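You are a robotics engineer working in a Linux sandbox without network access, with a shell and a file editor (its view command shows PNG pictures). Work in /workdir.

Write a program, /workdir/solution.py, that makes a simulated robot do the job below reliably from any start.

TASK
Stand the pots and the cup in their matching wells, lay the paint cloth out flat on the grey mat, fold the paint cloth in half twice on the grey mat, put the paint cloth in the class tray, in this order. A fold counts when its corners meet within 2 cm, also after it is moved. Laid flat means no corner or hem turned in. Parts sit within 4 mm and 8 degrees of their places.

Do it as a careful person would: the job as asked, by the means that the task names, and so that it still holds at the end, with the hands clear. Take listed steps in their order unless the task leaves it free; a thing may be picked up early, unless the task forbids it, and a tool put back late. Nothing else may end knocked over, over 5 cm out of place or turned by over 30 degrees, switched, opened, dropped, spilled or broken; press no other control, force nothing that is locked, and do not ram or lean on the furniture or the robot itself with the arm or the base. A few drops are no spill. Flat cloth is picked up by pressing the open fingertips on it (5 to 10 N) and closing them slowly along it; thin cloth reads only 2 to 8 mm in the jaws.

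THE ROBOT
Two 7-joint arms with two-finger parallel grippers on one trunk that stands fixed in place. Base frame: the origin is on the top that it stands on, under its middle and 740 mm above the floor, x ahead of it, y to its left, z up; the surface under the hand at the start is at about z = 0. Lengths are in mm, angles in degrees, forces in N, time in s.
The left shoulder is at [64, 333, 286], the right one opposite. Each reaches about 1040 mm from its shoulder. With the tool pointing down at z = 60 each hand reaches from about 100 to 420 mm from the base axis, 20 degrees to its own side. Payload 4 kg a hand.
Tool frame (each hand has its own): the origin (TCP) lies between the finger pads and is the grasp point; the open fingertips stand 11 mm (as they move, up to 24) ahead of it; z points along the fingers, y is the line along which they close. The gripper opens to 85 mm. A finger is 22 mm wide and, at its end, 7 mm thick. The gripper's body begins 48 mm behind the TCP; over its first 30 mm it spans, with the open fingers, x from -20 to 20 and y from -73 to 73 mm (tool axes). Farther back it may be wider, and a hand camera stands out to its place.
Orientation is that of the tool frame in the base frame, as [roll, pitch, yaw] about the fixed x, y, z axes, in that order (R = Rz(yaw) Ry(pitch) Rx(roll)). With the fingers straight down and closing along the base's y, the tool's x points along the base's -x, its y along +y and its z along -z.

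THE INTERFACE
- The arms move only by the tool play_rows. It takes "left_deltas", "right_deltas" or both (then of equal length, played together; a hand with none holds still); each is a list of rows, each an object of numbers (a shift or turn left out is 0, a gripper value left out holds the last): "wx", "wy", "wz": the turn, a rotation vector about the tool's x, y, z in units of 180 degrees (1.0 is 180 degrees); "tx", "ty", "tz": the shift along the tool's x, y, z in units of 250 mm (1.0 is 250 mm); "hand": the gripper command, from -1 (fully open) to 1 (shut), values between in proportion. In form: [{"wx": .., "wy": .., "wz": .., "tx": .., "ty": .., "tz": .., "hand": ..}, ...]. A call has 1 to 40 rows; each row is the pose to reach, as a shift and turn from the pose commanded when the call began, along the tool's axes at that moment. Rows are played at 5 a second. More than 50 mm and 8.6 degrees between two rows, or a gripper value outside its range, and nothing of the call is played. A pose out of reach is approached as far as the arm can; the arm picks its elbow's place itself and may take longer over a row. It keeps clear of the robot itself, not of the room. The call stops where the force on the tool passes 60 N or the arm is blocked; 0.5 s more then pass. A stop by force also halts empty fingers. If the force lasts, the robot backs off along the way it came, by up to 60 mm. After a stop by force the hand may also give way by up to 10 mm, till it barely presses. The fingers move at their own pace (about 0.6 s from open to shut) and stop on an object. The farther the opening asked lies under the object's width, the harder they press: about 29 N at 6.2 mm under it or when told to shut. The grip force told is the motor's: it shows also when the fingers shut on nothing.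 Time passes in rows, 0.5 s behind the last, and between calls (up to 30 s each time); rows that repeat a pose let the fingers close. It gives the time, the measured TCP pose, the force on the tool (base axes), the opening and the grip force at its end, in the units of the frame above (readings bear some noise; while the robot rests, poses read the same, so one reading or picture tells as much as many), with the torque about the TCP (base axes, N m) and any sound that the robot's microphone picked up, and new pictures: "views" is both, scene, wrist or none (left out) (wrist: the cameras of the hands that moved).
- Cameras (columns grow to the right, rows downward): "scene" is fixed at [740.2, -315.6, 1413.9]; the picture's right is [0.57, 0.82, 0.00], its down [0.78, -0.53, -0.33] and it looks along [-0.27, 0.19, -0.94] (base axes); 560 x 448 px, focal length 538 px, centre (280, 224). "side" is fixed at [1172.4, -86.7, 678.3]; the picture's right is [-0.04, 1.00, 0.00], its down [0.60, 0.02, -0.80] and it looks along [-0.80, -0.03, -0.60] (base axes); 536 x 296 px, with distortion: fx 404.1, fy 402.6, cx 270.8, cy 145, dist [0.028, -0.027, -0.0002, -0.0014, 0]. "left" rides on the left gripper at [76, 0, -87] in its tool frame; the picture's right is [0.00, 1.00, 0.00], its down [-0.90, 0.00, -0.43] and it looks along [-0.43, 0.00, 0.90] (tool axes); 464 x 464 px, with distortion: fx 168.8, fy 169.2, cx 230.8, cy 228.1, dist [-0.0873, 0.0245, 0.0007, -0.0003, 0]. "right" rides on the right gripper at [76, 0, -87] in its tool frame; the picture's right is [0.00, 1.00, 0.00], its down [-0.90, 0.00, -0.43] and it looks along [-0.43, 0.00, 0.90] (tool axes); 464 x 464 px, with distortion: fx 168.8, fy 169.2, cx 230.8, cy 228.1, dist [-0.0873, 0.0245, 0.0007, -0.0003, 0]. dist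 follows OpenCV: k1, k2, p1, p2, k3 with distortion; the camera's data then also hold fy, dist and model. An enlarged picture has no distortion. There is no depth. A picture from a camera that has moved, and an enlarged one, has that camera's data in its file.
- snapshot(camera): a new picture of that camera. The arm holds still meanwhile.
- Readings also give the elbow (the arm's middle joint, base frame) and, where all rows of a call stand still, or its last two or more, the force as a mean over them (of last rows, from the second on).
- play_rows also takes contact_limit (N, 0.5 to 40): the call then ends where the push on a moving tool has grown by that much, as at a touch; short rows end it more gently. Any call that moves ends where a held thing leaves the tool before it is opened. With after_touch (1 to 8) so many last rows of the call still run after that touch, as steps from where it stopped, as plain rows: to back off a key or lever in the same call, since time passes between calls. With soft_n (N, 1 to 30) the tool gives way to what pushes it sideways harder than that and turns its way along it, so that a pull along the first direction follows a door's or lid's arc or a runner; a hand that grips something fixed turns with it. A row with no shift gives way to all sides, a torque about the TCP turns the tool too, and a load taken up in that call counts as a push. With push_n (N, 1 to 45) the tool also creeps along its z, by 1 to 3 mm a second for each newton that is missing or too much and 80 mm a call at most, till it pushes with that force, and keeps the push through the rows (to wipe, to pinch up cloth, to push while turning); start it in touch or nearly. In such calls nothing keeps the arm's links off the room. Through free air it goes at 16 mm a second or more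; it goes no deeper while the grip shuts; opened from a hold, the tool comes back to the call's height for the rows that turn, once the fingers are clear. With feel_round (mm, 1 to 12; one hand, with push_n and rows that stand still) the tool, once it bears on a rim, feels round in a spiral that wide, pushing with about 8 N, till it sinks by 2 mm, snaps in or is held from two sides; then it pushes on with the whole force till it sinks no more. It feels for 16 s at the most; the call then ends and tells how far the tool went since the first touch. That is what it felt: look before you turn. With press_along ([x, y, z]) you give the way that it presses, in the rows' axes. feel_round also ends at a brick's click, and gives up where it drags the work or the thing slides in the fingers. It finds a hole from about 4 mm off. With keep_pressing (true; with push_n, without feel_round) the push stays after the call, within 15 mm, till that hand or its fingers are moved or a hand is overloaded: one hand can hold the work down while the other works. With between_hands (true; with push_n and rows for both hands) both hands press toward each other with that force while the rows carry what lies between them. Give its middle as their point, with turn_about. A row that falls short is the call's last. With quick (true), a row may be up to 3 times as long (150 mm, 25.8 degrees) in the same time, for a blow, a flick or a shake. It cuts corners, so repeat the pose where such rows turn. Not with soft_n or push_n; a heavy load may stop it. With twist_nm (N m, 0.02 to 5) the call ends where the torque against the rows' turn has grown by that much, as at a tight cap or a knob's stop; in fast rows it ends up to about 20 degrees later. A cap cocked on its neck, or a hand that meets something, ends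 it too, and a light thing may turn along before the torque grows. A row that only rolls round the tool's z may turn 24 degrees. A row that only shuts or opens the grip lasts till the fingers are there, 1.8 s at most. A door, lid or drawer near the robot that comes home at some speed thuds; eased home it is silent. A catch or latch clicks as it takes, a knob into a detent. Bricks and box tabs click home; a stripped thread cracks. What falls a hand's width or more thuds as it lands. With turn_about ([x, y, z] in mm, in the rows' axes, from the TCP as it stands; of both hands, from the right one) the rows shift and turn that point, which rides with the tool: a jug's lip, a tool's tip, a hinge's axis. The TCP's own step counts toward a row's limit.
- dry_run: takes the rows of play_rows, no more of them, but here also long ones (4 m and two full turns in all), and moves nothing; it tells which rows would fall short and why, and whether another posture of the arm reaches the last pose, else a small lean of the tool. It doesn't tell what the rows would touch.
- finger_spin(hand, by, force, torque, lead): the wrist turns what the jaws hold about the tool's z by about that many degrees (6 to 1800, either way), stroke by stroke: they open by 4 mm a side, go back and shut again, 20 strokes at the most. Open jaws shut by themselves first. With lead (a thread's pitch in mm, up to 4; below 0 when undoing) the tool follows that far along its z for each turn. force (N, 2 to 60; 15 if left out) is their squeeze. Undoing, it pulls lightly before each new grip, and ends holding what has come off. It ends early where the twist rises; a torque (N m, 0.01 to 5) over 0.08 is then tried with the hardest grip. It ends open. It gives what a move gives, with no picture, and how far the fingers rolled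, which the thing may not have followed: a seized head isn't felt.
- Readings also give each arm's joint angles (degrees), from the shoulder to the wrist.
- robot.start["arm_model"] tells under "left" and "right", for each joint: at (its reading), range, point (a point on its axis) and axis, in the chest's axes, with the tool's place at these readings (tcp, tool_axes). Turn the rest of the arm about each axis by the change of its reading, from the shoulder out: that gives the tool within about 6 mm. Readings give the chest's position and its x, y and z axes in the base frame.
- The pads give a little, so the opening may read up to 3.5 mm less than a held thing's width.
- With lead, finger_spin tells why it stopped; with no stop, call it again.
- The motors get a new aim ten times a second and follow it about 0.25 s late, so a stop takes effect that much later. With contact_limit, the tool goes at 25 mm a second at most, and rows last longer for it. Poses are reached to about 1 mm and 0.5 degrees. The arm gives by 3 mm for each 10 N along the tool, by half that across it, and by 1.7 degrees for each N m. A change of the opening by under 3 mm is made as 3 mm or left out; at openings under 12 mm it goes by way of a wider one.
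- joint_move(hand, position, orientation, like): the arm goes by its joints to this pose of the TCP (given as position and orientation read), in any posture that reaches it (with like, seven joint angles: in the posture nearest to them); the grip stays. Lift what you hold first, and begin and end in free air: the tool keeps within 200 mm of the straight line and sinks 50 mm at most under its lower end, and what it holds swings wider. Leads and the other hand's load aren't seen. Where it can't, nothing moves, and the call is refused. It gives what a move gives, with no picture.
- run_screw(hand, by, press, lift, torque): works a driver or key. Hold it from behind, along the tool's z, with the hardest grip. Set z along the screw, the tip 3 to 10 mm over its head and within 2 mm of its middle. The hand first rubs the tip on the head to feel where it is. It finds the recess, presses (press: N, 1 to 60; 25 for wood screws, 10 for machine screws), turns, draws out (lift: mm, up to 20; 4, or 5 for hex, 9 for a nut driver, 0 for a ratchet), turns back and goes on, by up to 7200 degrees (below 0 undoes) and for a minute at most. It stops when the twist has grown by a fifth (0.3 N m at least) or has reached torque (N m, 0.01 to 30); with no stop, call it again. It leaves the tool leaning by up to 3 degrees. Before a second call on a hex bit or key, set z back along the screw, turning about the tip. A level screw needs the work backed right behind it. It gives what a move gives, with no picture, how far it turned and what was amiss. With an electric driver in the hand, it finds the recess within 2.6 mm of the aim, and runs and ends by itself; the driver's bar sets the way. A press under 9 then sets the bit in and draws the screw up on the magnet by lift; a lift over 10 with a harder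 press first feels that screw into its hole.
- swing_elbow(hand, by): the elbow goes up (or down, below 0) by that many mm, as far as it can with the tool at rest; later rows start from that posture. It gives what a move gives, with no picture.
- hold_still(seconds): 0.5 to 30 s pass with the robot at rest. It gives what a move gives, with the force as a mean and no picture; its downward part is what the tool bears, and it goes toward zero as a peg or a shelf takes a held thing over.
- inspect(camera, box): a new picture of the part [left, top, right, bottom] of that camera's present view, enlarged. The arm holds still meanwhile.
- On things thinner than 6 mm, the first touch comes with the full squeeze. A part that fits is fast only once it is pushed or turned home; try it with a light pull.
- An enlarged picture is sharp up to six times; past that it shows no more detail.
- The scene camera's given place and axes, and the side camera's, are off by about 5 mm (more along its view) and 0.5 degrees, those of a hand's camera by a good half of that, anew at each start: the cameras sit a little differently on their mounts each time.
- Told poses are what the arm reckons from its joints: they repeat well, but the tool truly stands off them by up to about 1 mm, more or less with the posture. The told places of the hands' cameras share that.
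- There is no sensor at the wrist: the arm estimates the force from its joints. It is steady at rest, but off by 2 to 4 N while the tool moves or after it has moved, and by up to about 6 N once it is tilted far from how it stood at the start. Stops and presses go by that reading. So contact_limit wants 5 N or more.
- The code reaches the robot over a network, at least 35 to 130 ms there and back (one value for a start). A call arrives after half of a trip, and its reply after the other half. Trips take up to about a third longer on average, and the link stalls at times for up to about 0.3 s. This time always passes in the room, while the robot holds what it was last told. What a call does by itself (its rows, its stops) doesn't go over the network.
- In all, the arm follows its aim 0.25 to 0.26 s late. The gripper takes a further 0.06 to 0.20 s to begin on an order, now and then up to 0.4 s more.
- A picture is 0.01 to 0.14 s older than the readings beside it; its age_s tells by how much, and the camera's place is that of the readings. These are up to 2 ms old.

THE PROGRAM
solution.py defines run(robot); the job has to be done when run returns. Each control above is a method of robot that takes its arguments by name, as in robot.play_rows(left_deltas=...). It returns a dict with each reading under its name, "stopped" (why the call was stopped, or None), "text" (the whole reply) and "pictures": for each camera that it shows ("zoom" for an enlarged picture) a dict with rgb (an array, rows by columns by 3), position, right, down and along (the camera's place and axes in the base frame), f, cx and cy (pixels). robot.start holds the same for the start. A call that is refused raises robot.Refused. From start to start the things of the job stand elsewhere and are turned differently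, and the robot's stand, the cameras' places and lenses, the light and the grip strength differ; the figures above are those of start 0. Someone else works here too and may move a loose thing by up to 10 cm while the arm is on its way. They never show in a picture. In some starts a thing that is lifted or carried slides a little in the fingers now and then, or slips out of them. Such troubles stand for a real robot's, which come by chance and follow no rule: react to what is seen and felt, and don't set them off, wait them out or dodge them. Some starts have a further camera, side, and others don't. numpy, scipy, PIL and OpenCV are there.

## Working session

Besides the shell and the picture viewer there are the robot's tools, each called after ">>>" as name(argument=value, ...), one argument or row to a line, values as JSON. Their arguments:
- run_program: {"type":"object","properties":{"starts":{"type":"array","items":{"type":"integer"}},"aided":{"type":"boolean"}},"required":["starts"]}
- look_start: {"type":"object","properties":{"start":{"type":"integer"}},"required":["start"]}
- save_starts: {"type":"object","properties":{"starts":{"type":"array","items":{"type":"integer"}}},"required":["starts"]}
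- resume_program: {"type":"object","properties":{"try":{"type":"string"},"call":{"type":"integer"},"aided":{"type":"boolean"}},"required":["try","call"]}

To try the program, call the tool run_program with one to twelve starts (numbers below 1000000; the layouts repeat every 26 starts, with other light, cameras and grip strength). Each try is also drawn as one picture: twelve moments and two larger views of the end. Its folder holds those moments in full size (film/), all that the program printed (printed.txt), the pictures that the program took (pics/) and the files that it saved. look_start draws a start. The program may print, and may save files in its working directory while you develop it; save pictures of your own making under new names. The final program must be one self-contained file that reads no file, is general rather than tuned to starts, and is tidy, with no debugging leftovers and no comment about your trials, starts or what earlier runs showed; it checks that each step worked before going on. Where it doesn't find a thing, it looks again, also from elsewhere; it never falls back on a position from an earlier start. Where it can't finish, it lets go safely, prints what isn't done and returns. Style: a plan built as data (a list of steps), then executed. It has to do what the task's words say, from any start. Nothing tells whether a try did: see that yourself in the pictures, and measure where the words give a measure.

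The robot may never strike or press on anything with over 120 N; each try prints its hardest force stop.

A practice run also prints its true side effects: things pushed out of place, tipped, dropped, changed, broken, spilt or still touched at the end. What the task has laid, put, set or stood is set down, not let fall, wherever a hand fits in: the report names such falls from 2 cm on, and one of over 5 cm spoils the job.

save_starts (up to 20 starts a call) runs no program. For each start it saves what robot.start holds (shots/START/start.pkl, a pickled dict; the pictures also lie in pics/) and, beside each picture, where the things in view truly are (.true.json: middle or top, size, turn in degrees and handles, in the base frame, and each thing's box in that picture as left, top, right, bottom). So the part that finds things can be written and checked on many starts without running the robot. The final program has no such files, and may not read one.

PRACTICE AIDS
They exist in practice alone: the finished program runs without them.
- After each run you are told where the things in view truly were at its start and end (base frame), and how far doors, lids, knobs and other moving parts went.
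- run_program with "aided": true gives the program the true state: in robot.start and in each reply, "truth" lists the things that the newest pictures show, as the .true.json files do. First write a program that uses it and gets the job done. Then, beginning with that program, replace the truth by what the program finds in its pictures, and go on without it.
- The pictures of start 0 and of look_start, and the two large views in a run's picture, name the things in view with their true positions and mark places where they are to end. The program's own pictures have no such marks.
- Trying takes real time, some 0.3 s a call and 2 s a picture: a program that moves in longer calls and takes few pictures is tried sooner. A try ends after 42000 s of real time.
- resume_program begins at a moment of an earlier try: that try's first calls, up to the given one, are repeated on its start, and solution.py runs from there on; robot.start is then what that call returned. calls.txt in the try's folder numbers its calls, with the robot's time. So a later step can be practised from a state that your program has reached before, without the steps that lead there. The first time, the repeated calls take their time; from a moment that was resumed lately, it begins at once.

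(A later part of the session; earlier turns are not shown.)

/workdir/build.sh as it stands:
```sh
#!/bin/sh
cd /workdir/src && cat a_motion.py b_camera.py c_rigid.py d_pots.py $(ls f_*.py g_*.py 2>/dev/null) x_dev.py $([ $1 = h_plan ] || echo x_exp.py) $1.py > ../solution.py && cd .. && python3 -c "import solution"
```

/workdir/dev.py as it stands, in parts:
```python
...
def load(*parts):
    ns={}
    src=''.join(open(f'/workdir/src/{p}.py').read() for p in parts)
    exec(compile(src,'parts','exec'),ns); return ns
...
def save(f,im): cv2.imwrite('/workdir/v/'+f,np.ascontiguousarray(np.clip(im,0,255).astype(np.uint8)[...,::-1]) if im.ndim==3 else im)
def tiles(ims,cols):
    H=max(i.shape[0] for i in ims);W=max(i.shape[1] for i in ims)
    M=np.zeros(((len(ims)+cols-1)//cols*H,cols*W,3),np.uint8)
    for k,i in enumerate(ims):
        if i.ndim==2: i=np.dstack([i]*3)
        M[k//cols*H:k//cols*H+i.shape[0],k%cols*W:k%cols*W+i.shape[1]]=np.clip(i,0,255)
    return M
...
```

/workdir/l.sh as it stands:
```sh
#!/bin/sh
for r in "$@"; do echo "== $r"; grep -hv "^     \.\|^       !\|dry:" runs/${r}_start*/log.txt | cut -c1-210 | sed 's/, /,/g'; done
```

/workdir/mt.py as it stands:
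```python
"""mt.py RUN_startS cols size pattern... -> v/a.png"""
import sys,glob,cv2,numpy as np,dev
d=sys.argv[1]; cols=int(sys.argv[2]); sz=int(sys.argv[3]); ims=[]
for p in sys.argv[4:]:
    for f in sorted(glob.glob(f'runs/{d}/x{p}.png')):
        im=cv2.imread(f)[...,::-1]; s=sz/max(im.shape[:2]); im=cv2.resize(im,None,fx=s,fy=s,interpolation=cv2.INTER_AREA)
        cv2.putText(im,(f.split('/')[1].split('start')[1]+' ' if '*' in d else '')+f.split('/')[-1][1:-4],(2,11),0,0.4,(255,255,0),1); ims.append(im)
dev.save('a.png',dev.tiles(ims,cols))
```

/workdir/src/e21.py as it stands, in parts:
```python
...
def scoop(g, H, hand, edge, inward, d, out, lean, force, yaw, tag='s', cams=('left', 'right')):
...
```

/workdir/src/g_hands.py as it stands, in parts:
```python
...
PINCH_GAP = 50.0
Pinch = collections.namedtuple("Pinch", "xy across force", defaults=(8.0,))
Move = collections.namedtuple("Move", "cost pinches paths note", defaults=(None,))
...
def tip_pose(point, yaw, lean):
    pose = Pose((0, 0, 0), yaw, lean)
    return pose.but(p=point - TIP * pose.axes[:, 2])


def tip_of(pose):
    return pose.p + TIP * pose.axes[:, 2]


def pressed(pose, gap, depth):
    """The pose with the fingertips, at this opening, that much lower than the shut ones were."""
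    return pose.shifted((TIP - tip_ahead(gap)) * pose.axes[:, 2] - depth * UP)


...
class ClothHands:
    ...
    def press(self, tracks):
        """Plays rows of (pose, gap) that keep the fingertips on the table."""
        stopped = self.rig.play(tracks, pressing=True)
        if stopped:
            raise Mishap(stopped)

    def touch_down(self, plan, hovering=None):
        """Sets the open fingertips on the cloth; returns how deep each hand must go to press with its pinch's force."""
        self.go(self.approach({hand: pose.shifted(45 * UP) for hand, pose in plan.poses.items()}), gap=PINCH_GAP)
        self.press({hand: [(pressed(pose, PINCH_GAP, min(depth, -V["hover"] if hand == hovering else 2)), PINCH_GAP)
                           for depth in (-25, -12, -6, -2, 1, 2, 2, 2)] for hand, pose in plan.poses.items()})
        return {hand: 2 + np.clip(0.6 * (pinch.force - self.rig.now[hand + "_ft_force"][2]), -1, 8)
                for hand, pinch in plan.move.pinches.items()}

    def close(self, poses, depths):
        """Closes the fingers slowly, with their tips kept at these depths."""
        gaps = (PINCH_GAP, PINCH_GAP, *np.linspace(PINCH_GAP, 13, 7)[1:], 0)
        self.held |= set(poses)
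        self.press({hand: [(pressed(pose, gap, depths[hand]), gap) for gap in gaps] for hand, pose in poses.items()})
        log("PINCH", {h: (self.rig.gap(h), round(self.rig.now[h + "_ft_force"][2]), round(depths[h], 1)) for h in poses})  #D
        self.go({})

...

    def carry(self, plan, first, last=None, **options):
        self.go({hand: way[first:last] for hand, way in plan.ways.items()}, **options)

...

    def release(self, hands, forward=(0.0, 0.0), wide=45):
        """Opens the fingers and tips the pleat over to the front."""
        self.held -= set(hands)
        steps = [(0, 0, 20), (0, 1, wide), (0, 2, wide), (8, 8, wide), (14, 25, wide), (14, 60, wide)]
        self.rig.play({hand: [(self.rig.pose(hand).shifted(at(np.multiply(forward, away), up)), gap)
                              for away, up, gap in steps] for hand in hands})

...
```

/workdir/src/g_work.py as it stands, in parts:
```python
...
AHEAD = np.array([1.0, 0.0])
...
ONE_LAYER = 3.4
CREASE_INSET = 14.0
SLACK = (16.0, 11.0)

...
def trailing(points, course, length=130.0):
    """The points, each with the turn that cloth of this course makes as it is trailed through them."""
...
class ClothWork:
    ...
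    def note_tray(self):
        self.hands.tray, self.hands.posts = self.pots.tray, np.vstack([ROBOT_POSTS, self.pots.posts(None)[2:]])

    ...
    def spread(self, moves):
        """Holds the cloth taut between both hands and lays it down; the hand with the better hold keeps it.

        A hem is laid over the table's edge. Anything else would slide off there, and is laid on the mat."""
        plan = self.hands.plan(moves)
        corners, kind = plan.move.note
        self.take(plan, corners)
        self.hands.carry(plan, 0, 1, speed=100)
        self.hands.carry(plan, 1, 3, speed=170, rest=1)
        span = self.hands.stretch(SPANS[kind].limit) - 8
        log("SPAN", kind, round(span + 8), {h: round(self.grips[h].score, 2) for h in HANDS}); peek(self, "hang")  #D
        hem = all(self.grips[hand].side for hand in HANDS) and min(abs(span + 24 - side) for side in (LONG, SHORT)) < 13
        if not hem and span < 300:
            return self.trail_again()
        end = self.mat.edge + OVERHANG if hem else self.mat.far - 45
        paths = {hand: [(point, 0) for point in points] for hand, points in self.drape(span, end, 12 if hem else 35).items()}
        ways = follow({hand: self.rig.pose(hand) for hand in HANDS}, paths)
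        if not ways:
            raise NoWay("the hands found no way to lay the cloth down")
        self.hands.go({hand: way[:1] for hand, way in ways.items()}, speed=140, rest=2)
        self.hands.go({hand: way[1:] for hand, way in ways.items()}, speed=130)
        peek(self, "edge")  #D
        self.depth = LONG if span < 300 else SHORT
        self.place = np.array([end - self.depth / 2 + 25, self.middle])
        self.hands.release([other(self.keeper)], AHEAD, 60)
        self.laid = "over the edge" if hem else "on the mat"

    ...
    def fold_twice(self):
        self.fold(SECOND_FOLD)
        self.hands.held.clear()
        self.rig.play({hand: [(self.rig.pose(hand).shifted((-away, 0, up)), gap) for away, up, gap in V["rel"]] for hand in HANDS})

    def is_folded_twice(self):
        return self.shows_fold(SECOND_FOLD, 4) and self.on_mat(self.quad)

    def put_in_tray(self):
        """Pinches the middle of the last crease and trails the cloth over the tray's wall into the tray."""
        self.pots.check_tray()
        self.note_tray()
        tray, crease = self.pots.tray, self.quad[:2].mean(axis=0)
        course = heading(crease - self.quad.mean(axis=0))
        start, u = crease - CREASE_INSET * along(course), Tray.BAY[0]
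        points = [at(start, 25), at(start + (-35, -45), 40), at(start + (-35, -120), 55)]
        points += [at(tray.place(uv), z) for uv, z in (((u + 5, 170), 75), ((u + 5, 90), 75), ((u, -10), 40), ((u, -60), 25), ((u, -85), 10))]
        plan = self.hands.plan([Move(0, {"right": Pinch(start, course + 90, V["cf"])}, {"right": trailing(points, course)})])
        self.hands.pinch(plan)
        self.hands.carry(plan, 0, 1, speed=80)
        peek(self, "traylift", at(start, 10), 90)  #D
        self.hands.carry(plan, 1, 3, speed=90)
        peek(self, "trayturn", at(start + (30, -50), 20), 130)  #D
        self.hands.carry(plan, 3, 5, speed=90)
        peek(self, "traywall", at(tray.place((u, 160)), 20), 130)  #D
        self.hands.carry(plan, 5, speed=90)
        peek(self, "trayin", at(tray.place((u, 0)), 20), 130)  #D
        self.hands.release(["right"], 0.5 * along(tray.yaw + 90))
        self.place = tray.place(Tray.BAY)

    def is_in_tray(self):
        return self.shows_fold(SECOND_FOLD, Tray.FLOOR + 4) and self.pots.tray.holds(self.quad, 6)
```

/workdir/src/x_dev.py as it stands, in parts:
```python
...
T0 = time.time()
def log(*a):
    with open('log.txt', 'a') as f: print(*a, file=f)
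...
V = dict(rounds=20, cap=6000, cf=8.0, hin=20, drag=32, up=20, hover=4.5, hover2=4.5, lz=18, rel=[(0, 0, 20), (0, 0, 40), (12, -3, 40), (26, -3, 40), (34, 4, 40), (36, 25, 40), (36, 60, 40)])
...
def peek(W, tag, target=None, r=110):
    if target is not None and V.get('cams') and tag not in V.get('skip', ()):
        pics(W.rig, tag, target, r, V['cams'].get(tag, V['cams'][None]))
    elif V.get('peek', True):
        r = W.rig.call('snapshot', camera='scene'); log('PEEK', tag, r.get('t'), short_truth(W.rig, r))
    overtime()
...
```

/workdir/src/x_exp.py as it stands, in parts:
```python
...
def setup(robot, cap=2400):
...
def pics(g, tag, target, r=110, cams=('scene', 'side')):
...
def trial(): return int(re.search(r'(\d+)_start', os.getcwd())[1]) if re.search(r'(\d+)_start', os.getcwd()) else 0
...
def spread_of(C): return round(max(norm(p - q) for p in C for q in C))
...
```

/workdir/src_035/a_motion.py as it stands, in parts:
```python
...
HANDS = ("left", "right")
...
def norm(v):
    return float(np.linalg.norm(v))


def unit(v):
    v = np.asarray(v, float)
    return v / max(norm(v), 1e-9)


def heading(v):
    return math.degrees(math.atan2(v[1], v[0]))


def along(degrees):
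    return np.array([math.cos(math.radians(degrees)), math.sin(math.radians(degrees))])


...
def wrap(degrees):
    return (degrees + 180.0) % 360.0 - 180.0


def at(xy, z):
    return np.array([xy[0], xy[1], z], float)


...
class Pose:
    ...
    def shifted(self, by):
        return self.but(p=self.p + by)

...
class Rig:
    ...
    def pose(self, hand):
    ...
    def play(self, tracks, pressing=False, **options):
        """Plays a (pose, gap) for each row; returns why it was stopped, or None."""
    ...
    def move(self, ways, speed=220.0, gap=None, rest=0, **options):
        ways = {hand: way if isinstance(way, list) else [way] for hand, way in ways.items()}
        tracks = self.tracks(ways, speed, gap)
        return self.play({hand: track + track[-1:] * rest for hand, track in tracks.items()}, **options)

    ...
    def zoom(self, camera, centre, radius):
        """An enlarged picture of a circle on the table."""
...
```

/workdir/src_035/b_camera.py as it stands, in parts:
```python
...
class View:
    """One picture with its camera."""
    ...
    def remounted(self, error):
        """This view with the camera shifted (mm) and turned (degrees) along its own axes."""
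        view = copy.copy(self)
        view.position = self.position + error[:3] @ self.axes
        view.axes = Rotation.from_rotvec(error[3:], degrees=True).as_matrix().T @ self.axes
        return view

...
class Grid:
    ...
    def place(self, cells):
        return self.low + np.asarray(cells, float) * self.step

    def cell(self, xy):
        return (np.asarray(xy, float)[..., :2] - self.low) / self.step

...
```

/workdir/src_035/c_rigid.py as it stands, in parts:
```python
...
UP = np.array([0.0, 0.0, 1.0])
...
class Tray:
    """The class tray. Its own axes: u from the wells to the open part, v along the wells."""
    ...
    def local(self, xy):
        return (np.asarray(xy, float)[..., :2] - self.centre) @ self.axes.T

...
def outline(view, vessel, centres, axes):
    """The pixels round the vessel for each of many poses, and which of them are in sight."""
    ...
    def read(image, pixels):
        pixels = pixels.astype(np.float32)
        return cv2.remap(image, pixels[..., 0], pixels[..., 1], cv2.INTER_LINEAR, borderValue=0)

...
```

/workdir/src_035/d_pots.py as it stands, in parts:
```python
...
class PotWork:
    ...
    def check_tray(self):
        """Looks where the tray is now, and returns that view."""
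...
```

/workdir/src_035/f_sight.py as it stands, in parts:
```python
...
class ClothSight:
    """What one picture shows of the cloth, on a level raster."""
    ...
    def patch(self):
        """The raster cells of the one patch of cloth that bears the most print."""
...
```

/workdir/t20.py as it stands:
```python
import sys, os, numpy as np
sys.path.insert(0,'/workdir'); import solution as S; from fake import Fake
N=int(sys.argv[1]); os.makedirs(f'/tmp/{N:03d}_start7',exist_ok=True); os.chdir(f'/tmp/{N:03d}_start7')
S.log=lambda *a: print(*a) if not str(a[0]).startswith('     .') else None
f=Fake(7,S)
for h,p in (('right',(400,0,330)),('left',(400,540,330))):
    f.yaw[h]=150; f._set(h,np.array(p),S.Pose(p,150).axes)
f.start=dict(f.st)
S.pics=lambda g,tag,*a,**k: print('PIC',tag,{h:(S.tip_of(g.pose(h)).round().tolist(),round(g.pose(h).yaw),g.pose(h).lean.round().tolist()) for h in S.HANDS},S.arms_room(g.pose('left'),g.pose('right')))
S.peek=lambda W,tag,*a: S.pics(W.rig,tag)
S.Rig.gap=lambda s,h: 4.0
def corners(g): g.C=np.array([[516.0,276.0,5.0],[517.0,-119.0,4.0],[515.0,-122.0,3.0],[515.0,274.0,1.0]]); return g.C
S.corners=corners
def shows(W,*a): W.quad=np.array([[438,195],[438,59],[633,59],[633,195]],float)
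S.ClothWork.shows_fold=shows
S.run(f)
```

```bash
cd /workdir; cp -r src src_044; python3 - <<'E'
import re
p='src/g_hands.py'; s=open(p).read()
s=s.replace('''    def close(self, poses, depths):
        """Closes the fingers slowly, with their tips kept at these depths."""
        gaps = (PINCH_GAP, PINCH_GAP, *np.linspace(PINCH_GAP, 13, 7)[1:], 0)
        self.held |= set(poses)
        self.press({hand: [(pressed(pose, gap, depths[hand]), gap) for gap in gaps] for hand, pose in poses.items()})
''','''    def close(self, poses, depths, toward=np.zeros(2)):
        """Closes the fingers slowly, with their tips kept at these depths. The one on the side "toward" stands still."""
        gaps = (PINCH_GAP, PINCH_GAP, *np.linspace(PINCH_GAP, 13, 7)[1:], 0)
        self.held |= set(poses)
        self.press({hand: [(pressed(pose, gap, depths[hand]).shifted(at(toward * (PINCH_GAP - max(gap, 8)) / 2, 0)), gap)
                           for gap in gaps] for hand, pose in poses.items()})
''')
s=s.replace('''    def carry(self, plan, first''','''    def scoop(self, plan, inward):
        """Takes all layers of a stack at its crease: one finger holds it down, the other scrapes in under it."""
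        poses = {hand: tip_pose(tip_of(pose) + 4.5 * UP, pose.yaw, pose.lean - 6 * inward) for hand, pose in plan.poses.items()}
        self.close(poses, self.touch_down(plan._replace(poses=poses)), inward)

    def carry(self, plan, first''')
s=s.replace('''    def release(self, hands, forward=(0.0, 0.0), wide=45):
        """Opens the fingers and tips the pleat over to the front."""
        self.held -= set(hands)
        steps = [(0, 0, 20), (0, 1, wide), (0, 2, wide), (8, 8, wide), (14, 25, wide), (14, 60, wide)]
        self.rig.play(''','''    def release(self, hands, forward=(0.0, 0.0), steps=OPEN):
        """Opens the fingers and tips what they held over to the front, by steps of (forward, up, gap)."""
        self.held -= set(hands)
        self.rig.play(''')
s=s.replace('''Pinch = collections''','''OPEN = ((0, 0, 20), (0, 1, 45), (0, 2, 45), (8, 8, 45), (14, 25, 45), (14, 60, 45))
OPEN_WIDE = ((0, 0, 20), (0, 1, 60), (0, 2, 60), (8, 8, 60), (14, 25, 60), (14, 60, 60))
OPEN_AND_SMOOTH = ((0, 0, 20), (0, 0, 40), (12, -3, 40), (26, -3, 40), (34, 4, 40), (36, 25, 40), (36, 60, 40))
OPEN_OVER_WALL = ((4, 0, 18), (12, 0, 30), (22, 1, 30), (30, 8, 30), (32, 60, 30))
Pinch = collections''',1)
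open(p,'w').write(s)
p='src/g_work.py'; s=open(p).read()
s=s.replace('AHEAD, 60)','AHEAD, OPEN_WIDE)')
s=s.replace('''        self.hands.held.clear()
        self.rig.play({hand: [(self.rig.pose(hand).shifted((-away, 0, up)), gap) for away, up, gap in V["rel"]] for hand in HANDS})
''','''        self.hands.release(HANDS, -AHEAD, OPEN_AND_SMOOTH)
''')
a=s.index('    def put_in_tray'); b=s.index('    def is_in_tray')
s=s[:a]+'''    def put_in_tray(self):
        """Takes the middle of the last crease and trails the cloth over the tray's wall into the tray."""
        self.pots.check_tray()
        self.note_tray()
        tray, crease = self.pots.tray, self.quad[:2].mean(axis=0)
        inward = unit(self.quad.mean(axis=0) - crease)
        start, (u, _) = crease + SCOOP * inward, Tray.BAY
        end = SCOOP - norm(self.quad.mean(axis=0) - crease) + V["vend"]

        def path(swerve):
            points = [at(start - 8 * inward, 25), at(start + (swerve - 25, -50), 42), at(start + (swerve - 15, -115), 55)]
            points += [at(tray.place((u, v)), z) for v, z in ((160, 75), (90, 75), (0, 45), (end + 25, 30), (end, 24))]
            return trailing(points, heading(-inward))

        paths = [path(swerve) for swerve in range(-40, 81, 10)]
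        pinch = Pinch(crease + (SCOOP + 4 - PINCH_GAP / 2) * inward, heading(inward), 6.0)
        plan = self.hands.plan([Move(10 * abs(wrap(heading(-inward) + path[-1][1] + 90 - tray.yaw)), {"right": pinch}, {"right": path})
                                for path in paths])
        log("TRAYPATH", [(p.round().tolist(), round(t)) for p, t in plan.move.paths["right"]])  #D
        self.hands.scoop(plan, inward)
        self.hands.carry(plan, 0, 1, speed=80)
        peek(self, "traylift", at(start, 10), 90)  #D
        self.hands.carry(plan, 1, 3, speed=90)
        peek(self, "trayturn", at(start + (30, -50), 20), 130)  #D
        self.hands.carry(plan, 3, 5, speed=90)
        peek(self, "traywall", at(tray.place((u, 160)), 20), 130)  #D
        self.hands.carry(plan, 5, speed=90)
        peek(self, "trayin", at(tray.place((u, 0)), 20), 130)  #D
        self.hands.release(["right"], along(tray.yaw - 90), OPEN_OVER_WALL)
        self.place = tray.place(Tray.BAY)

'''+s[b:]
s=s.replace("CREASE_INSET = 14.0","CREASE_INSET, SCOOP = 14.0, 28.0").replace("SLACK = (16.0, 11.0)","SLACK = (16.0, 14.5)")
open(p,'w').write(s)
p='src/x_dev.py'; s=open(p).read()
s=re.sub(r"V = dict\(.*","V = dict(rounds=30, cap=6000, hin=20, drag=38, up=20, hover=5.5, hover2=7, lz=18, vend=0)",s)
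open(p,'w').write(s)
E
cat > src/e23.py <<'E'

VARS = {45: dict(drag=38, dy=0), 46: dict(drag=38, dy=0)}
def run(robot):
    g, W, H = setup(robot, 2500); v = VARS[trial()]; log('VARIANT', v); V.update(v)
    V['cams'] = {None: ('scene',)}; V['skip'] = ('tent', 'shut', 'foldlift', 'foldhang', 'foldlaid'); V['peek'] = False
    try:
        C = corners(g); hem = C[:, :2].mean(axis=0) + (1, v.get('dy', 0))
        W.quad = hem + np.array([(-138, 196), (-138, -196), (0, -196), (0, 196)]) + np.outer([1, 1, -1, -1], (0, v.get('skew', 0)))
        W.fold_twice(); ok = W.is_folded_twice(); log('TWICE', ok, W.quad.round().tolist(), spread_of(g.C))
        V['cams'] = {None: ('scene', 'side')}
        W.put_in_tray(); ok = W.is_in_tray(); log('TRAY', ok, W.pots.tray.local(W.quad).round().tolist(), spread_of(g.C))
        pics(g, 'end', at(W.place, 10), 140)
    except Exception as e:
        import traceback; log(traceback.format_exc())
    log('END', g.now['t'], round(time.time() - T0))
E
./build.sh e23; python3 t20.py 45 2>&1 | tail -22 | cut -c1-330
```

```text
       ! 
TWICE None [[438.0, 195.0], [438.0, 59.0], [633.0, 59.0], [633.0, 195.0]] 398
  plan 11 16 1 None {'right': (90, [0.0, 0.0])}
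   dry: ok
TRAYPATH [([458.0, 127.0, 25.0], 0), ([471.0, 77.0, 42.0], 23), ([481.0, 12.0, 55.0], 48), ([522.0, -203.0, 75.0], 90), ([522.0, -273.0, 75.0], 90), ([522.0, -363.0, 45.0], 90), ([522.0, -408.0, 30.0], 90), ([522.0, -433.0, 24.0], 90)]
       ! 
       ! 
       ! 
PINCH {'right': (4.0, 0, np.float64(5.6))}
       ! 
PIC traylift {'left': ([400.0, 540.0, 306.0], 150, [0.0, 0.0]), 'right': ([458.0, 127.0, 25.0], 90, [0.0, -0.0])} 295
       ! 
PIC trayturn {'left': ([400.0, 540.0, 306.0], 150, [0.0, 0.0]), 'right': ([481.0, 12.0, 55.0], 138, [0.0, -0.0])} 403
       ! 
PIC traywall {'left': ([400.0, 540.0, 306.0], 150, [0.0, 0.0]), 'right': ([522.0, -273.0, 75.0], 180, [-0.0, 0.0])} 554
       ! 
PIC trayin {'left': ([400.0, 540.0, 306.0], 150, [0.0, 0.0]), 'right': ([522.0, -433.0, 24.0], 180, [0.0, -0.0])} 556
   !! row too long 52.038447325030745 0.0
       ! 
TRAY None [[-57.0, 558.0], [-57.0, 422.0], [138.0, 422.0], [138.0, 558.0]] 398
PIC end {'left': ([400.0, 540.0, 306.0], 150, [0.0, 0.0]), 'right': ([522.0, -465.0, 84.0], 180, [0.0, -0.0])} 556
END 51.2 0
```

```bash
cd /workdir; sed -i 's/(30, 8, 30), (32, 60, 30))/(30, 8, 30), (32, 50, 30))/' src/g_hands.py; ./build.sh e23; python3 t20.py 45 2>&1 | grep -c '!!'
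```

```text
0
```

>>> resume_program(
  try="037_start7",
  call=139,
  aided=true,
)

```text
start 7: the program ran to its end; ended at 401 s after 36 calls; force stops 0; side effects: none; picture: runs/045_start7/film.png
truly, at the start (base frame, mm): white class paint pot middle [185.0, -190.0, 22.0], turned -121.0 degrees; yellow class paint pot middle [117.0, -45.0, 22.0], turned -12.0 degrees; red class paint pot middle [605.0, -163.0, 22.0], turned -13.0 degrees; blue class paint pot middle [-2.0, -114.0, 22.0], turned 59.0 degrees; black class paint pot middle [246.0, -204.0, 22.0], turned -113.0 degrees; green rinsing cup middle [500.0, -189.0, 30.0], turned -98.0 degrees; paint cloth middle [263.0, -396.0, 22.0], its own corners [[289.0, -406.0, 1.0], [178.0, -483.0, 3.0], [347.0, -448.0, 1.0], [275.0, -240.0, 1.0]], 30% lying open; grey mat top [410.0, 120.0, 0.0], turned -90.0 degrees; class tray top [522.0, -362.0, 6.0], turned -90.0 degrees; class tray middle [495.0, -362.0, 10.0], turned -90.0 degrees
truly, at the end (base frame, mm): white class paint pot middle [404.0, -263.0, 28.0], turned -92.0 degrees; yellow class paint pot middle [403.0, -300.0, 28.0], turned -49.0 degrees; red class paint pot middle [403.0, -339.0, 28.0], turned -14.0 degrees; blue class paint pot middle [403.0, -377.0, 28.0], turned 109.0 degrees; black class paint pot middle [403.0, -415.0, 28.0], turned -73.0 degrees; green rinsing cup middle [406.0, -455.0, 36.0], turned -98.0 degrees; paint cloth middle [521.0, -360.0, 10.0], its own corners [[460.0, -270.0, 7.0], [452.0, -266.0, 13.0], [451.0, -265.0, 11.0], [466.0, -264.0, 7.0]], 26% lying open; grey mat top [410.0, 120.0, 0.0], turned -90.0 degrees; class tray top [522.0, -362.0, 6.0], turned -90.0 degrees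; class tray middle [495.0, -362.0, 10.0], turned -90.0 degrees; teal t-shirt middle [274.0, 513.0, 31.0], its own corners (two of the hem, then the upper outer ends) [[197.0, 506.0, 1.0], [269.0, 516.0, 1.0], [325.0, 412.0, 1.0], [220.0, 588.0, 1.0]], the middle of its top edge [359.0, 489.0, 5.0], 20% lying open; folded teal t-shirt middle [531.0, 505.0, 31.0], turned -89.0 degrees; folded teal t-shirt middle [530.0, 497.0, 10.0], turned -91.0 degrees
```

```bash
cd /workdir; ./l.sh 045 | grep -v "plan"; python3 mt.py 045_start7 5 300 '*'
```

```text
== 045
VARIANT {'drag': 38,'dy': 0}
HEM [[378.8,77.2],[516.8,77.2]] true [[516.0,276.0,5.0],[517.0,-119.0,4.0],[515.0,-122.0,3.0],[515.0,274.0,1.0]]
PINCH {'right': (3.3,8,np.float64(2.7))}
PINCH {'left': (4.8,0,-7)}
SIGHT 1 right 377.9 ('[[601,89,1],[610,97,6],[610,98,4],[612,82,1]]',0.26) [(2,2,1,1.0,1.0),(3,127,-1,0.97,0.9)]
FOLDED excess [ 1.7 10.2 10.5  4.8] 0.268 0.991 TRUE (12,16,16)
TWICE True [[413.0,68.0],[436.0,-68.0],[640.0,-47.0],[611.0,96.0]] 16
TRAYPATH [([444.0,2.0,25.0],0),([447.0,-47.0,42.0],21),([457.0,-112.0,55.0],45),([522.0,-203.0,75.0],84),([522.0,-273.0,75.0],83),([522.0,-363.0,45.0],83),([522.0,-412.0,30.0],83),([
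PINCH {'right': (4.5,7,np.float64(4.1))}
PIC 1 traylift 388.9 ('[[599,85,1],[604,92,6],[606,93,5],[610,78,1]]',0.24) {'left': ([399,540,306],150,84.9),'right': ([444,2,25],97,3.9)}
PIC 2 trayturn 391.2 ('[[502,44,1],[501,52,6],[503,54,5],[515,46,1]]',0.23) {'left': ([399,540,306],150,84.9),'right': ([457,-112,55],142,3.9)}
PIC 3 traywall 394.1 ('[[461,-131,1],[455,-125,6],[455,-123,5],[470,-122,1]]',0.21) {'left': ([399,540,306],150,84.9),'right': ([521,-274,74],180,3.9)}
PIC 4 trayin 397.0 ('[[460,-270,7],[452,-266,13],[451,-266,11],[466,-264,7]]',0.25) {'left': ([399,540,306],150,84.9),'right': ([522,-437,24],180,3.9)}
SIGHT 2 right 400.6 ('[[460,-270,7],[452,-266,13],[451,-265,11],[466,-264,7]]',0.26) [(3,129,-1,0.95,0.8),(2,10,1,0.65,0.8)]
FOLDED excess [23.6 15.  -4.6  2.9] 0.277 0.994 TRUE (9,15,15)
TRAY False [[104.0,102.0],[-55.0,108.0],[-38.0,-102.0],[93.0,-96.0]] 16
PIC 5 end 400.6 ('[[460,-270,7],[452,-266,13],[451,-265,11],[466,-264,7]]',0.26) {'left': ([399,540,306],150,84.9),'right': ([446,-359,212],176,85.2)}
END 400.6 566
```

View /workdir/v/a.png

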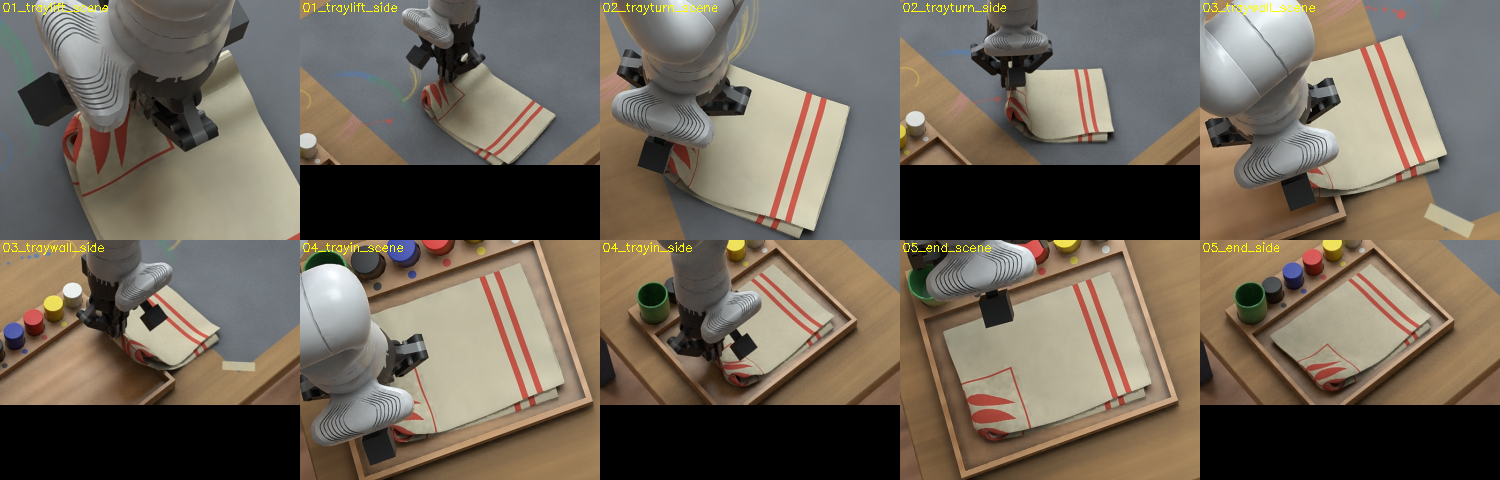

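```bash
cd /workdir; cat dev.py; ls runs/045_start7/pics | tail -12; cat src/b_camera.py; cat t19.py
```

```text
import pickle, json, glob, os, sys
import numpy as np, cv2
def load(*parts):
    ns={}
    src=''.join(open(f'/workdir/src/{p}.py').read() for p in parts)
    exec(compile(src,'parts','exec'),ns); return ns
def shot(i): return pickle.load(open(f'/workdir/shots/{i}/start.pkl','rb'))
def true(i):
    T={}
    for f in glob.glob(f'/workdir/shots/{i}/pics/*.true.json'):
        for t in json.load(open(f))['things']:
            n=t['name'].split()[0]
            if n=='class': n='tray' if 'centre' in t else 'floor'
            T[n]=t
    return T
def pic(f):
    f=f[:-4] if f.endswith('.png') else f
    d=json.load(open(f+'.json')); d['rgb']=cv2.imread(f+'.png')[...,::-1].copy(); return d
def save(f,im): cv2.imwrite('/workdir/v/'+f,np.ascontiguousarray(np.clip(im,0,255).astype(np.uint8)[...,::-1]) if im.ndim==3 else im)
def tiles(ims,cols):
    H=max(i.shape[0] for i in ims);W=max(i.shape[1] for i in ims)
    M=np.zeros(((len(ims)+cols-1)//cols*H,cols*W,3),np.uint8)
    for k,i in enumerate(ims):
        if i.ndim==2: i=np.dstack([i]*3)
        M[k//cols*H:k//cols*H+i.shape[0],k%cols*W:k%cols*W+i.shape[1]]=np.clip(i,0,255)
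    return M
import re
def runviews(run,ns,hand='right',gap=None):
    """wrist views of a run with the mount from its log; .tcp is worked out from the camera"""
    m=np.zeros(6); gaps=[]
    for l in open(f'/workdir/runs/{run}/log.txt'):
        if l.startswith('tray ') and hand=='right': m=np.array(re.findall(r'\[(.*?)\]',l)[2].split(),float)
        if l.startswith('mount '+hand): m=np.array(re.findall(r'\[(.*?)\]',l)[0].split(),float)
        q=re.search(hand[0]+r':\[(.*?)\] F\[(.*?)\] g([\d.]+)',l)
        if q and l.rstrip().endswith(('right','left')): gaps.append((np.array(q[1].split(','),float),float(q[3]),float(re.search(r't=([\d.]+)',l)[1])))
    out=[]
    for f in sorted(glob.glob(f'/workdir/runs/{run}/pics/*_{hand}.png'))[1:]:
        P=pic(f); d,a=np.array(P['down']),np.array(P['along']); x=-0.9026*d-0.4305*a; z=-0.4305*d+0.9026*a
        tcp=np.array(P['position'])-76*x+87*z
        g=min(gaps,key=lambda g:np.linalg.norm(g[0]-tcp))
        v=ns['View'](P,g[1]).remounted(m); v.name=os.path.basename(f)[:3]; v.tcp=tcp; v.gap=g[1]; v.t=g[2]; out.append(v)
    return out
206_zoom.json
206_zoom.png
207_zoom.json
207_zoom.png
209_right.json
209_right.png
210_zoom.json
210_zoom.png
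211_zoom.json
211_zoom.png
212_zoom.json
212_zoom.png

WOOD = np.array([166.0, 136.0, 97.0])


def ramp(value, zero, one):
    return np.clip((value - zero) / (one - zero), 0.0, 1.0)


class View:
    """One picture with its camera."""

    def __init__(self, picture, gap=None):
        self.rgb = np.asarray(picture["rgb"]).astype(np.float32)
        self.position = np.array(picture["position"], float)
        self.axes = np.array([picture["right"], picture["down"], picture["along"]], float)
        self.focal = np.array([picture["f"], picture.get("fy") or picture["f"]], float)
        self.centre = np.array([picture["cx"], picture["cy"]], float)
        self.dist = np.array(picture["dist"] if picture.get("dist") is not None else np.zeros(5), float)
        self.clear = np.ones(self.rgb.shape[:2], np.float32)
        if gap is not None:
            self.clear[self.fingers(gap)] = 0

    def fingers(self, gap):
        """The part of a hand camera's picture that its own gripper covers at this opening."""
        rows, columns = np.indices(self.rgb.shape[:2])
        across = np.abs(columns - self.centre[0]) / self.focal[0]
        pad = gap / 252.0
        edge = np.interp(across, (pad - 0.03, pad - 0.02, pad + 0.11, pad + 0.25, pad + 0.5, 1.4),
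                         (0.6, 0.08, 0.08, 0.31, 0.35, 0.85))
        return (rows - self.centre[1]) / self.focal[1] > edge

    def remounted(self, error):
        """This view with the camera shifted (mm) and turned (degrees) along its own axes."""
        view = copy.copy(self)
        view.position = self.position + error[:3] @ self.axes
        view.axes = Rotation.from_rotvec(error[3:], degrees=True).as_matrix().T @ self.axes
        return view

    def pixels(self, points):
        """Where points of the base frame show; far outside for points behind the camera."""
        local = (np.asarray(points, float) - self.position) @ self.axes.T
        depth = np.maximum(local[..., 2], 1e-3)
        x, y = local[..., 0] / depth, local[..., 1] / depth
        r2 = np.minimum(x * x + y * y, 9.0)
        k1, k2, p1, p2, k3 = self.dist
        radial = 1 + r2 * (k1 + r2 * (k2 + r2 * k3))
        bent = np.stack([x * radial + 2 * p1 * x * y + p2 * (r2 + 2 * x * x),
                         y * radial + p1 * (r2 + 2 * y * y) + 2 * p2 * x * y], -1)
        return np.clip(bent * self.focal + self.centre - 0.5, -5000, 5000)

    def sample(self, image, points):
        """The image's values at a two-dimensional array of points, 0 where they don't show."""
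        pixels = self.pixels(points).astype(np.float32)
        return cv2.remap(image, pixels[..., 0], pixels[..., 1], cv2.INTER_LINEAR, borderValue=0)

    def shade(self):
        return np.log(self.rgb + 20.0)

    def tones(self):
        """Logarithms of red and of blue over green, and of the brightness, balanced on the wood."""
        rgb = cv2.GaussianBlur(self.rgb, (0, 0), 0.6) + 6.0
        table = Grid((0, -500), (620, 300), 8.0).points()
        seen = self.sample(rgb, table)[self.sample(self.clear, table) > 0.99]
        red, blue = seen[:, 0] / seen[:, 1], seen[:, 2] / seen[:, 1]
        wood = seen[(red > 1.08) & (red < 1.45) & (blue > 0.55) & (blue < 0.83)]
        if len(wood) > 100:
            rgb = rgb * ((WOOD + 6.0) / np.median(wood, axis=0)).astype(np.float32)
        r, g, b = np.log(rgb).transpose(2, 0, 1)
        return r - g, b - g, g - np.float32(math.log(WOOD[1] + 6.0))

    def paints(self):
        """For each paint, how much each pixel looks like it."""
        red, blue, light = self.tones
        level = np.clip(128 + 80 * light * self.clear, 0, 255).astype(np.uint8)
        light = light - np.clip((cv2.medianBlur(level, 121) - np.float32(128)) / 80, -0.6, 0.3)
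        plain = ramp(np.abs(red), 0.17, 0.10) * ramp(blue, -0.24, -0.15) * ramp(blue, 0.30, 0.20)
        dull = ramp(red, -0.17, -0.10) * ramp(red, 0.40, 0.30) * ramp(blue, -0.48, -0.38) * ramp(blue, 0.30, 0.20)
        return {"white": plain * ramp(blue, -0.13, -0.07) * ramp(light, 0.12, 0.32),
                "black": np.maximum(plain * ramp(light, -0.15, -0.30), dull * ramp(light, -0.55, -0.80)),
                "yellow": ramp(red, 0.26, 0.16) * ramp(red, -0.20, -0.12) * ramp(blue + red, -0.30, -0.44),
                "red": ramp(red, 0.48, 0.70),
                "blue": ramp(blue, 0.22, 0.42),
                "green": ramp(red, -0.12, -0.25) * ramp(blue, -0.02, -0.12),
                "teal": ramp(red, -0.35, -0.55) * ramp(blue, -0.15, -0.08) * ramp(blue, 0.35, 0.25),
                "beige": (ramp(red, 0.15, 0.10) * ramp(red, -0.06, -0.02) * ramp(blue, -0.06, -0.10)
                          * ramp(blue, -0.45, -0.38))}


class Grid:
    """A level raster in the base frame: rows run along x, columns along y."""

    def __init__(self, low, high, step):
        self.low, self.step = np.array(low, float), step
        self.x, self.y = np.meshgrid(np.arange(low[0], high[0], step), np.arange(low[1], high[1], step), indexing="ij")

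    @classmethod
    def around(cls, centre, radius, step):
        return cls(np.asarray(centre)[:2] - radius, np.asarray(centre)[:2] + radius, step)

    def points(self, z=0.0):
        return np.stack([self.x, self.y, np.full(self.x.shape, float(z))], -1)

    def place(self, cells):
        return self.low + np.asarray(cells, float) * self.step

    def cell(self, xy):
        return (np.asarray(xy, float)[..., :2] - self.low) / self.step

    def peak(self, score):
        cell = np.unravel_index(np.argmax(score), score.shape)
        return self.place(cell), float(score[cell])

    def ring_mean(self, image, outer, inner=-1.0):
        reach = int(outer / self.step)
        distance = np.hypot(*np.mgrid[-reach:reach + 1, -reach:reach + 1]) * self.step
        kernel = ((distance <= outer) & (distance > inner)).astype(np.float32)
        return cv2.filter2D(image, -1, kernel / kernel.sum(), borderType=cv2.BORDER_CONSTANT)

import sys, os, importlib, numpy as np
sys.path.insert(0,'/workdir'); import solution as S; from fake import Fake
st=int(sys.argv[1]); my=float(sys.argv[2]); mx=float(sys.argv[3])
os.makedirs(f'/tmp/x_start{st}',exist_ok=True); os.chdir(f'/tmp/x_start{st}')
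S.log=lambda *a: print(*a) if not str(a[0]).startswith(('     .','       !','   dry','   press')) else None
f=Fake(6,S)
for h,p in (('right',(460,-100,330)),('left',(400,540,330))):
    f.yaw[h]=150; f._set(h,np.array(p),S.Pose(p,150).axes)
f.start=dict(f.st)
S.pics=lambda g,tag,*a,**k: print('PIC',tag,{h:(S.tip_of(g.pose(h)).round().tolist(),round(g.pose(h).yaw),g.pose(h).lean.round().tolist(),S.easy(h,g.pose(h))) for h in S.HANDS},S.arms_room(g.pose('left'),g.pose('right')))
S.peek=lambda W,tag,*a: S.pics(W.rig,tag)
S.Rig.gap=lambda s,h: 2.0
def shows(W,*a): W.quad=W.place+np.array([[-97,68],[-97,-68],[97,-68],[97,68.]]); W.rig.C=np.zeros((4,3))
def ex(plan,W):
    W.pots.tray=S.Tray((mx+85,my-482),0,[]); W.pots.lies={}; W.note_tray(); W.mat=S.Mat(np.array([mx,my]),mx+250,mx+290); m=W.middle
    W.quad=np.array([[384,m+195],[384,m-195],[522,m-195],[522,m+195]]); W.rig.C=np.zeros((4,3))
S.ClothWork.shows_fold=shows; S.execute=ex
S.run(f)
```

```bash
cd /workdir; ls runs/045_start7/pics | tr '\n' ' ' | tail -c 500; cat > t21.py <<'E'
import sys,glob,numpy as np,cv2,dev,solution as S
def show(f,c,h,mount,C=None):
    v=S.View(dev.pic(f),85).remounted(np.array(mount))
    s=S.ClothSight(v,np.array(c),150,h); q=s.outline(); k=3
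    im=cv2.resize(s.picture.astype(np.uint8),None,fx=k,fy=k,interpolation=cv2.INTER_CUBIC)
    px=lambda p: tuple(int(round((x+.5)*k)) for x in s.grid.cell(p)[::-1])
    for r in cv2.findContours(s.patch.astype(np.uint8),cv2.RETR_EXTERNAL,cv2.CHAIN_APPROX_NONE)[0]:
        for p in r[:,0]: cv2.circle(im,(int((p[0]+.5)*k),int((p[1]+.5)*k)),1,(0,0,255),-1)
    for a,b in zip(q,np.roll(q,1,0)): cv2.line(im,px(a),px(b),(0,255,0),1)
    for p in C if C is not None else []: cv2.circle(im,px(p),4,(255,255,0),1)
    return im[::-1,::-1]
if __name__=='__main__':
    m=[2.68, -0.5, -1.94, 0.13, -0.13, -0.09]
    fs=sorted(glob.glob('runs/045_start7/pics/*zoom.png')); print([ (f[-12:-9],np.round(dev.pic(f)['position']).tolist()) for f in fs])
    fs=[f for f in fs if dev.pic(f)['position'][2]<600]
    dev.save('a.png',dev.tiles([show(fs[-2],(525,10),4,m,[[601,89],[610,97],[610,98],[612,82]]),show(fs[-1],(521,-360),10,m,[[460,-270],[452,-266],[451,-265],[466,-264]])],2))
E
python3 t21.py
```

```text
m.png 175_scene.json 175_scene.png 187_left.json 187_left.png 187_right.json 187_right.png 189_zoom.json 189_zoom.png 195_scene.json 195_scene.png 196_zoom.json 196_zoom.png 197_side.json 197_side.png 198_zoom.json 198_zoom.png 200_zoom.json 200_zoom.png 201_zoom.json 201_zoom.png 203_zoom.json 203_zoom.png 204_zoom.json 204_zoom.png 206_zoom.json 206_zoom.png 207_zoom.json 207_zoom.png 209_right.json 209_right.png 210_zoom.json 210_zoom.png 211_zoom.json 211_zoom.png 212_zoom.json 212_zoom.png [('174', [442.0, 75.0, 458.0]), ('189', [533.0, 0.0, 321.0]), ('196', [798.0, -253.0, 1424.0]), ('198', [1240.0, -860.0, 1421.0]), ('200', [798.0, -253.0, 1424.0]), ('201', [1240.0, -860.0, 1421.0]), ('203', [798.0, -253.0, 1424.0]), ('204', [1240.0, -860.0, 1421.0]), ('206', [798.0, -253.0, 1424.0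]), ('207', [1240.0, -860.0, 1421.0]), ('210', [523.0, -366.0, 322.0]), ('211', [798.0, -253.0, 1424.0]), ('212', [1240.0, -860.0, 1421.0])]
```

View /workdir/v/a.png

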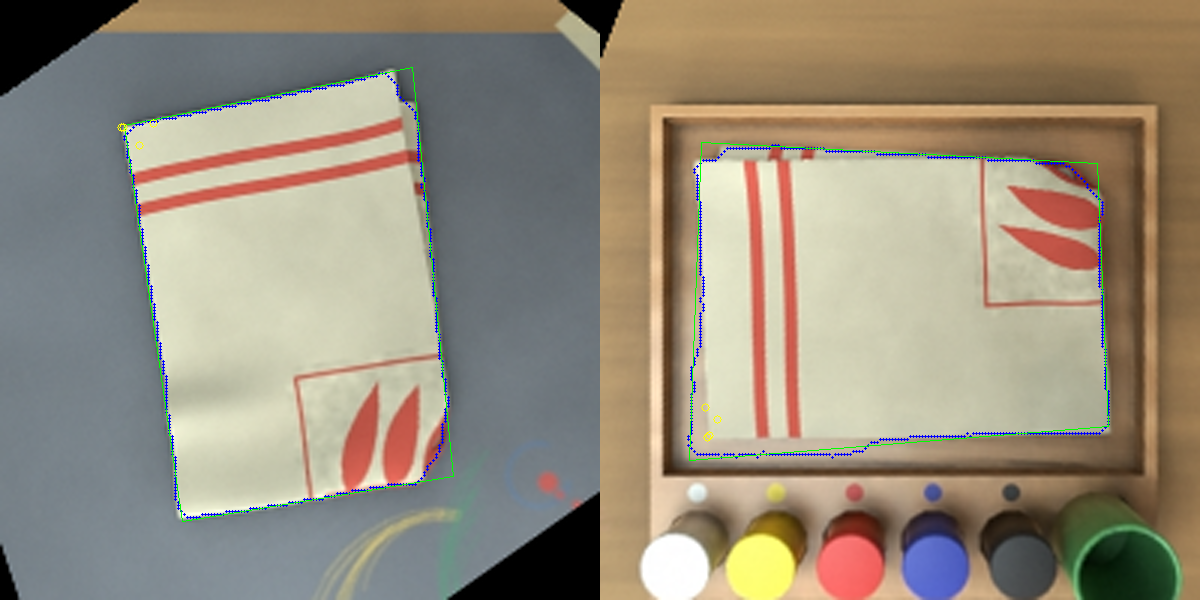

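```bash
cd /workdir; cat > t22.py <<'E'
import sys,glob,re,numpy as np,cv2,dev,solution as S
out=[];ims=[]
for d in sorted(glob.glob('runs/03[47]_start*'))+['runs/045_start7']:
    L=open(d+'/log.txt').read()
    m=re.search(r'^tray \[(.*?)\] (\S+) \[.*?\] \[(.*?)\]',L,re.M)
    tc,yaw,mt=(np.array(m[1].split(),float),float(m[2]),np.array(m[3].split(),float)) if m else (np.array([495.12,-363.32]),0,np.array([2.68, -0.5, -1.94, 0.13, -0.13, -0.09]))
    T=S.Tray(tc,yaw,[]); c=T.place(T.BAY)
    import json
    fs=[f for f in sorted(glob.glob(d+'/pics/*zoom.json')) if np.linalg.norm(np.array(json.load(open(f))['position'])-[*c,322])<25]
    if not fs: continue
    out.append((d,fs[-1][:-5],tc.tolist(),yaw,mt.tolist()))
    v=S.View(dev.pic(fs[-1][:-5]),85).remounted(mt); s=S.ClothSight(v,c,150,10)
    r,g,b=np.log(cv2.GaussianBlur(s.picture,(0,0),.6)+6).transpose(2,0,1)
    inner=S.ndimage.binary_erosion(s.patch,iterations=8)&(r-g<.15); r0,b0,g0=[np.median(x[inner]) for x in (r-g,b-g,g)]
    ims+= [s.picture[::-1,::-1],np.dstack([128+(r-g-r0)*800]*3)[::-1,::-1],np.dstack([128+(b-g-b0)*800]*3)[::-1,::-1],np.dstack([128+(g-g0)*300]*3)[::-1,::-1]]
json.dump(out,open('tray_pics.json','w')); print(len(out))
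dev.save('a.png',dev.tiles(ims,8))
E
python3 t22.py
```

```text
12
```

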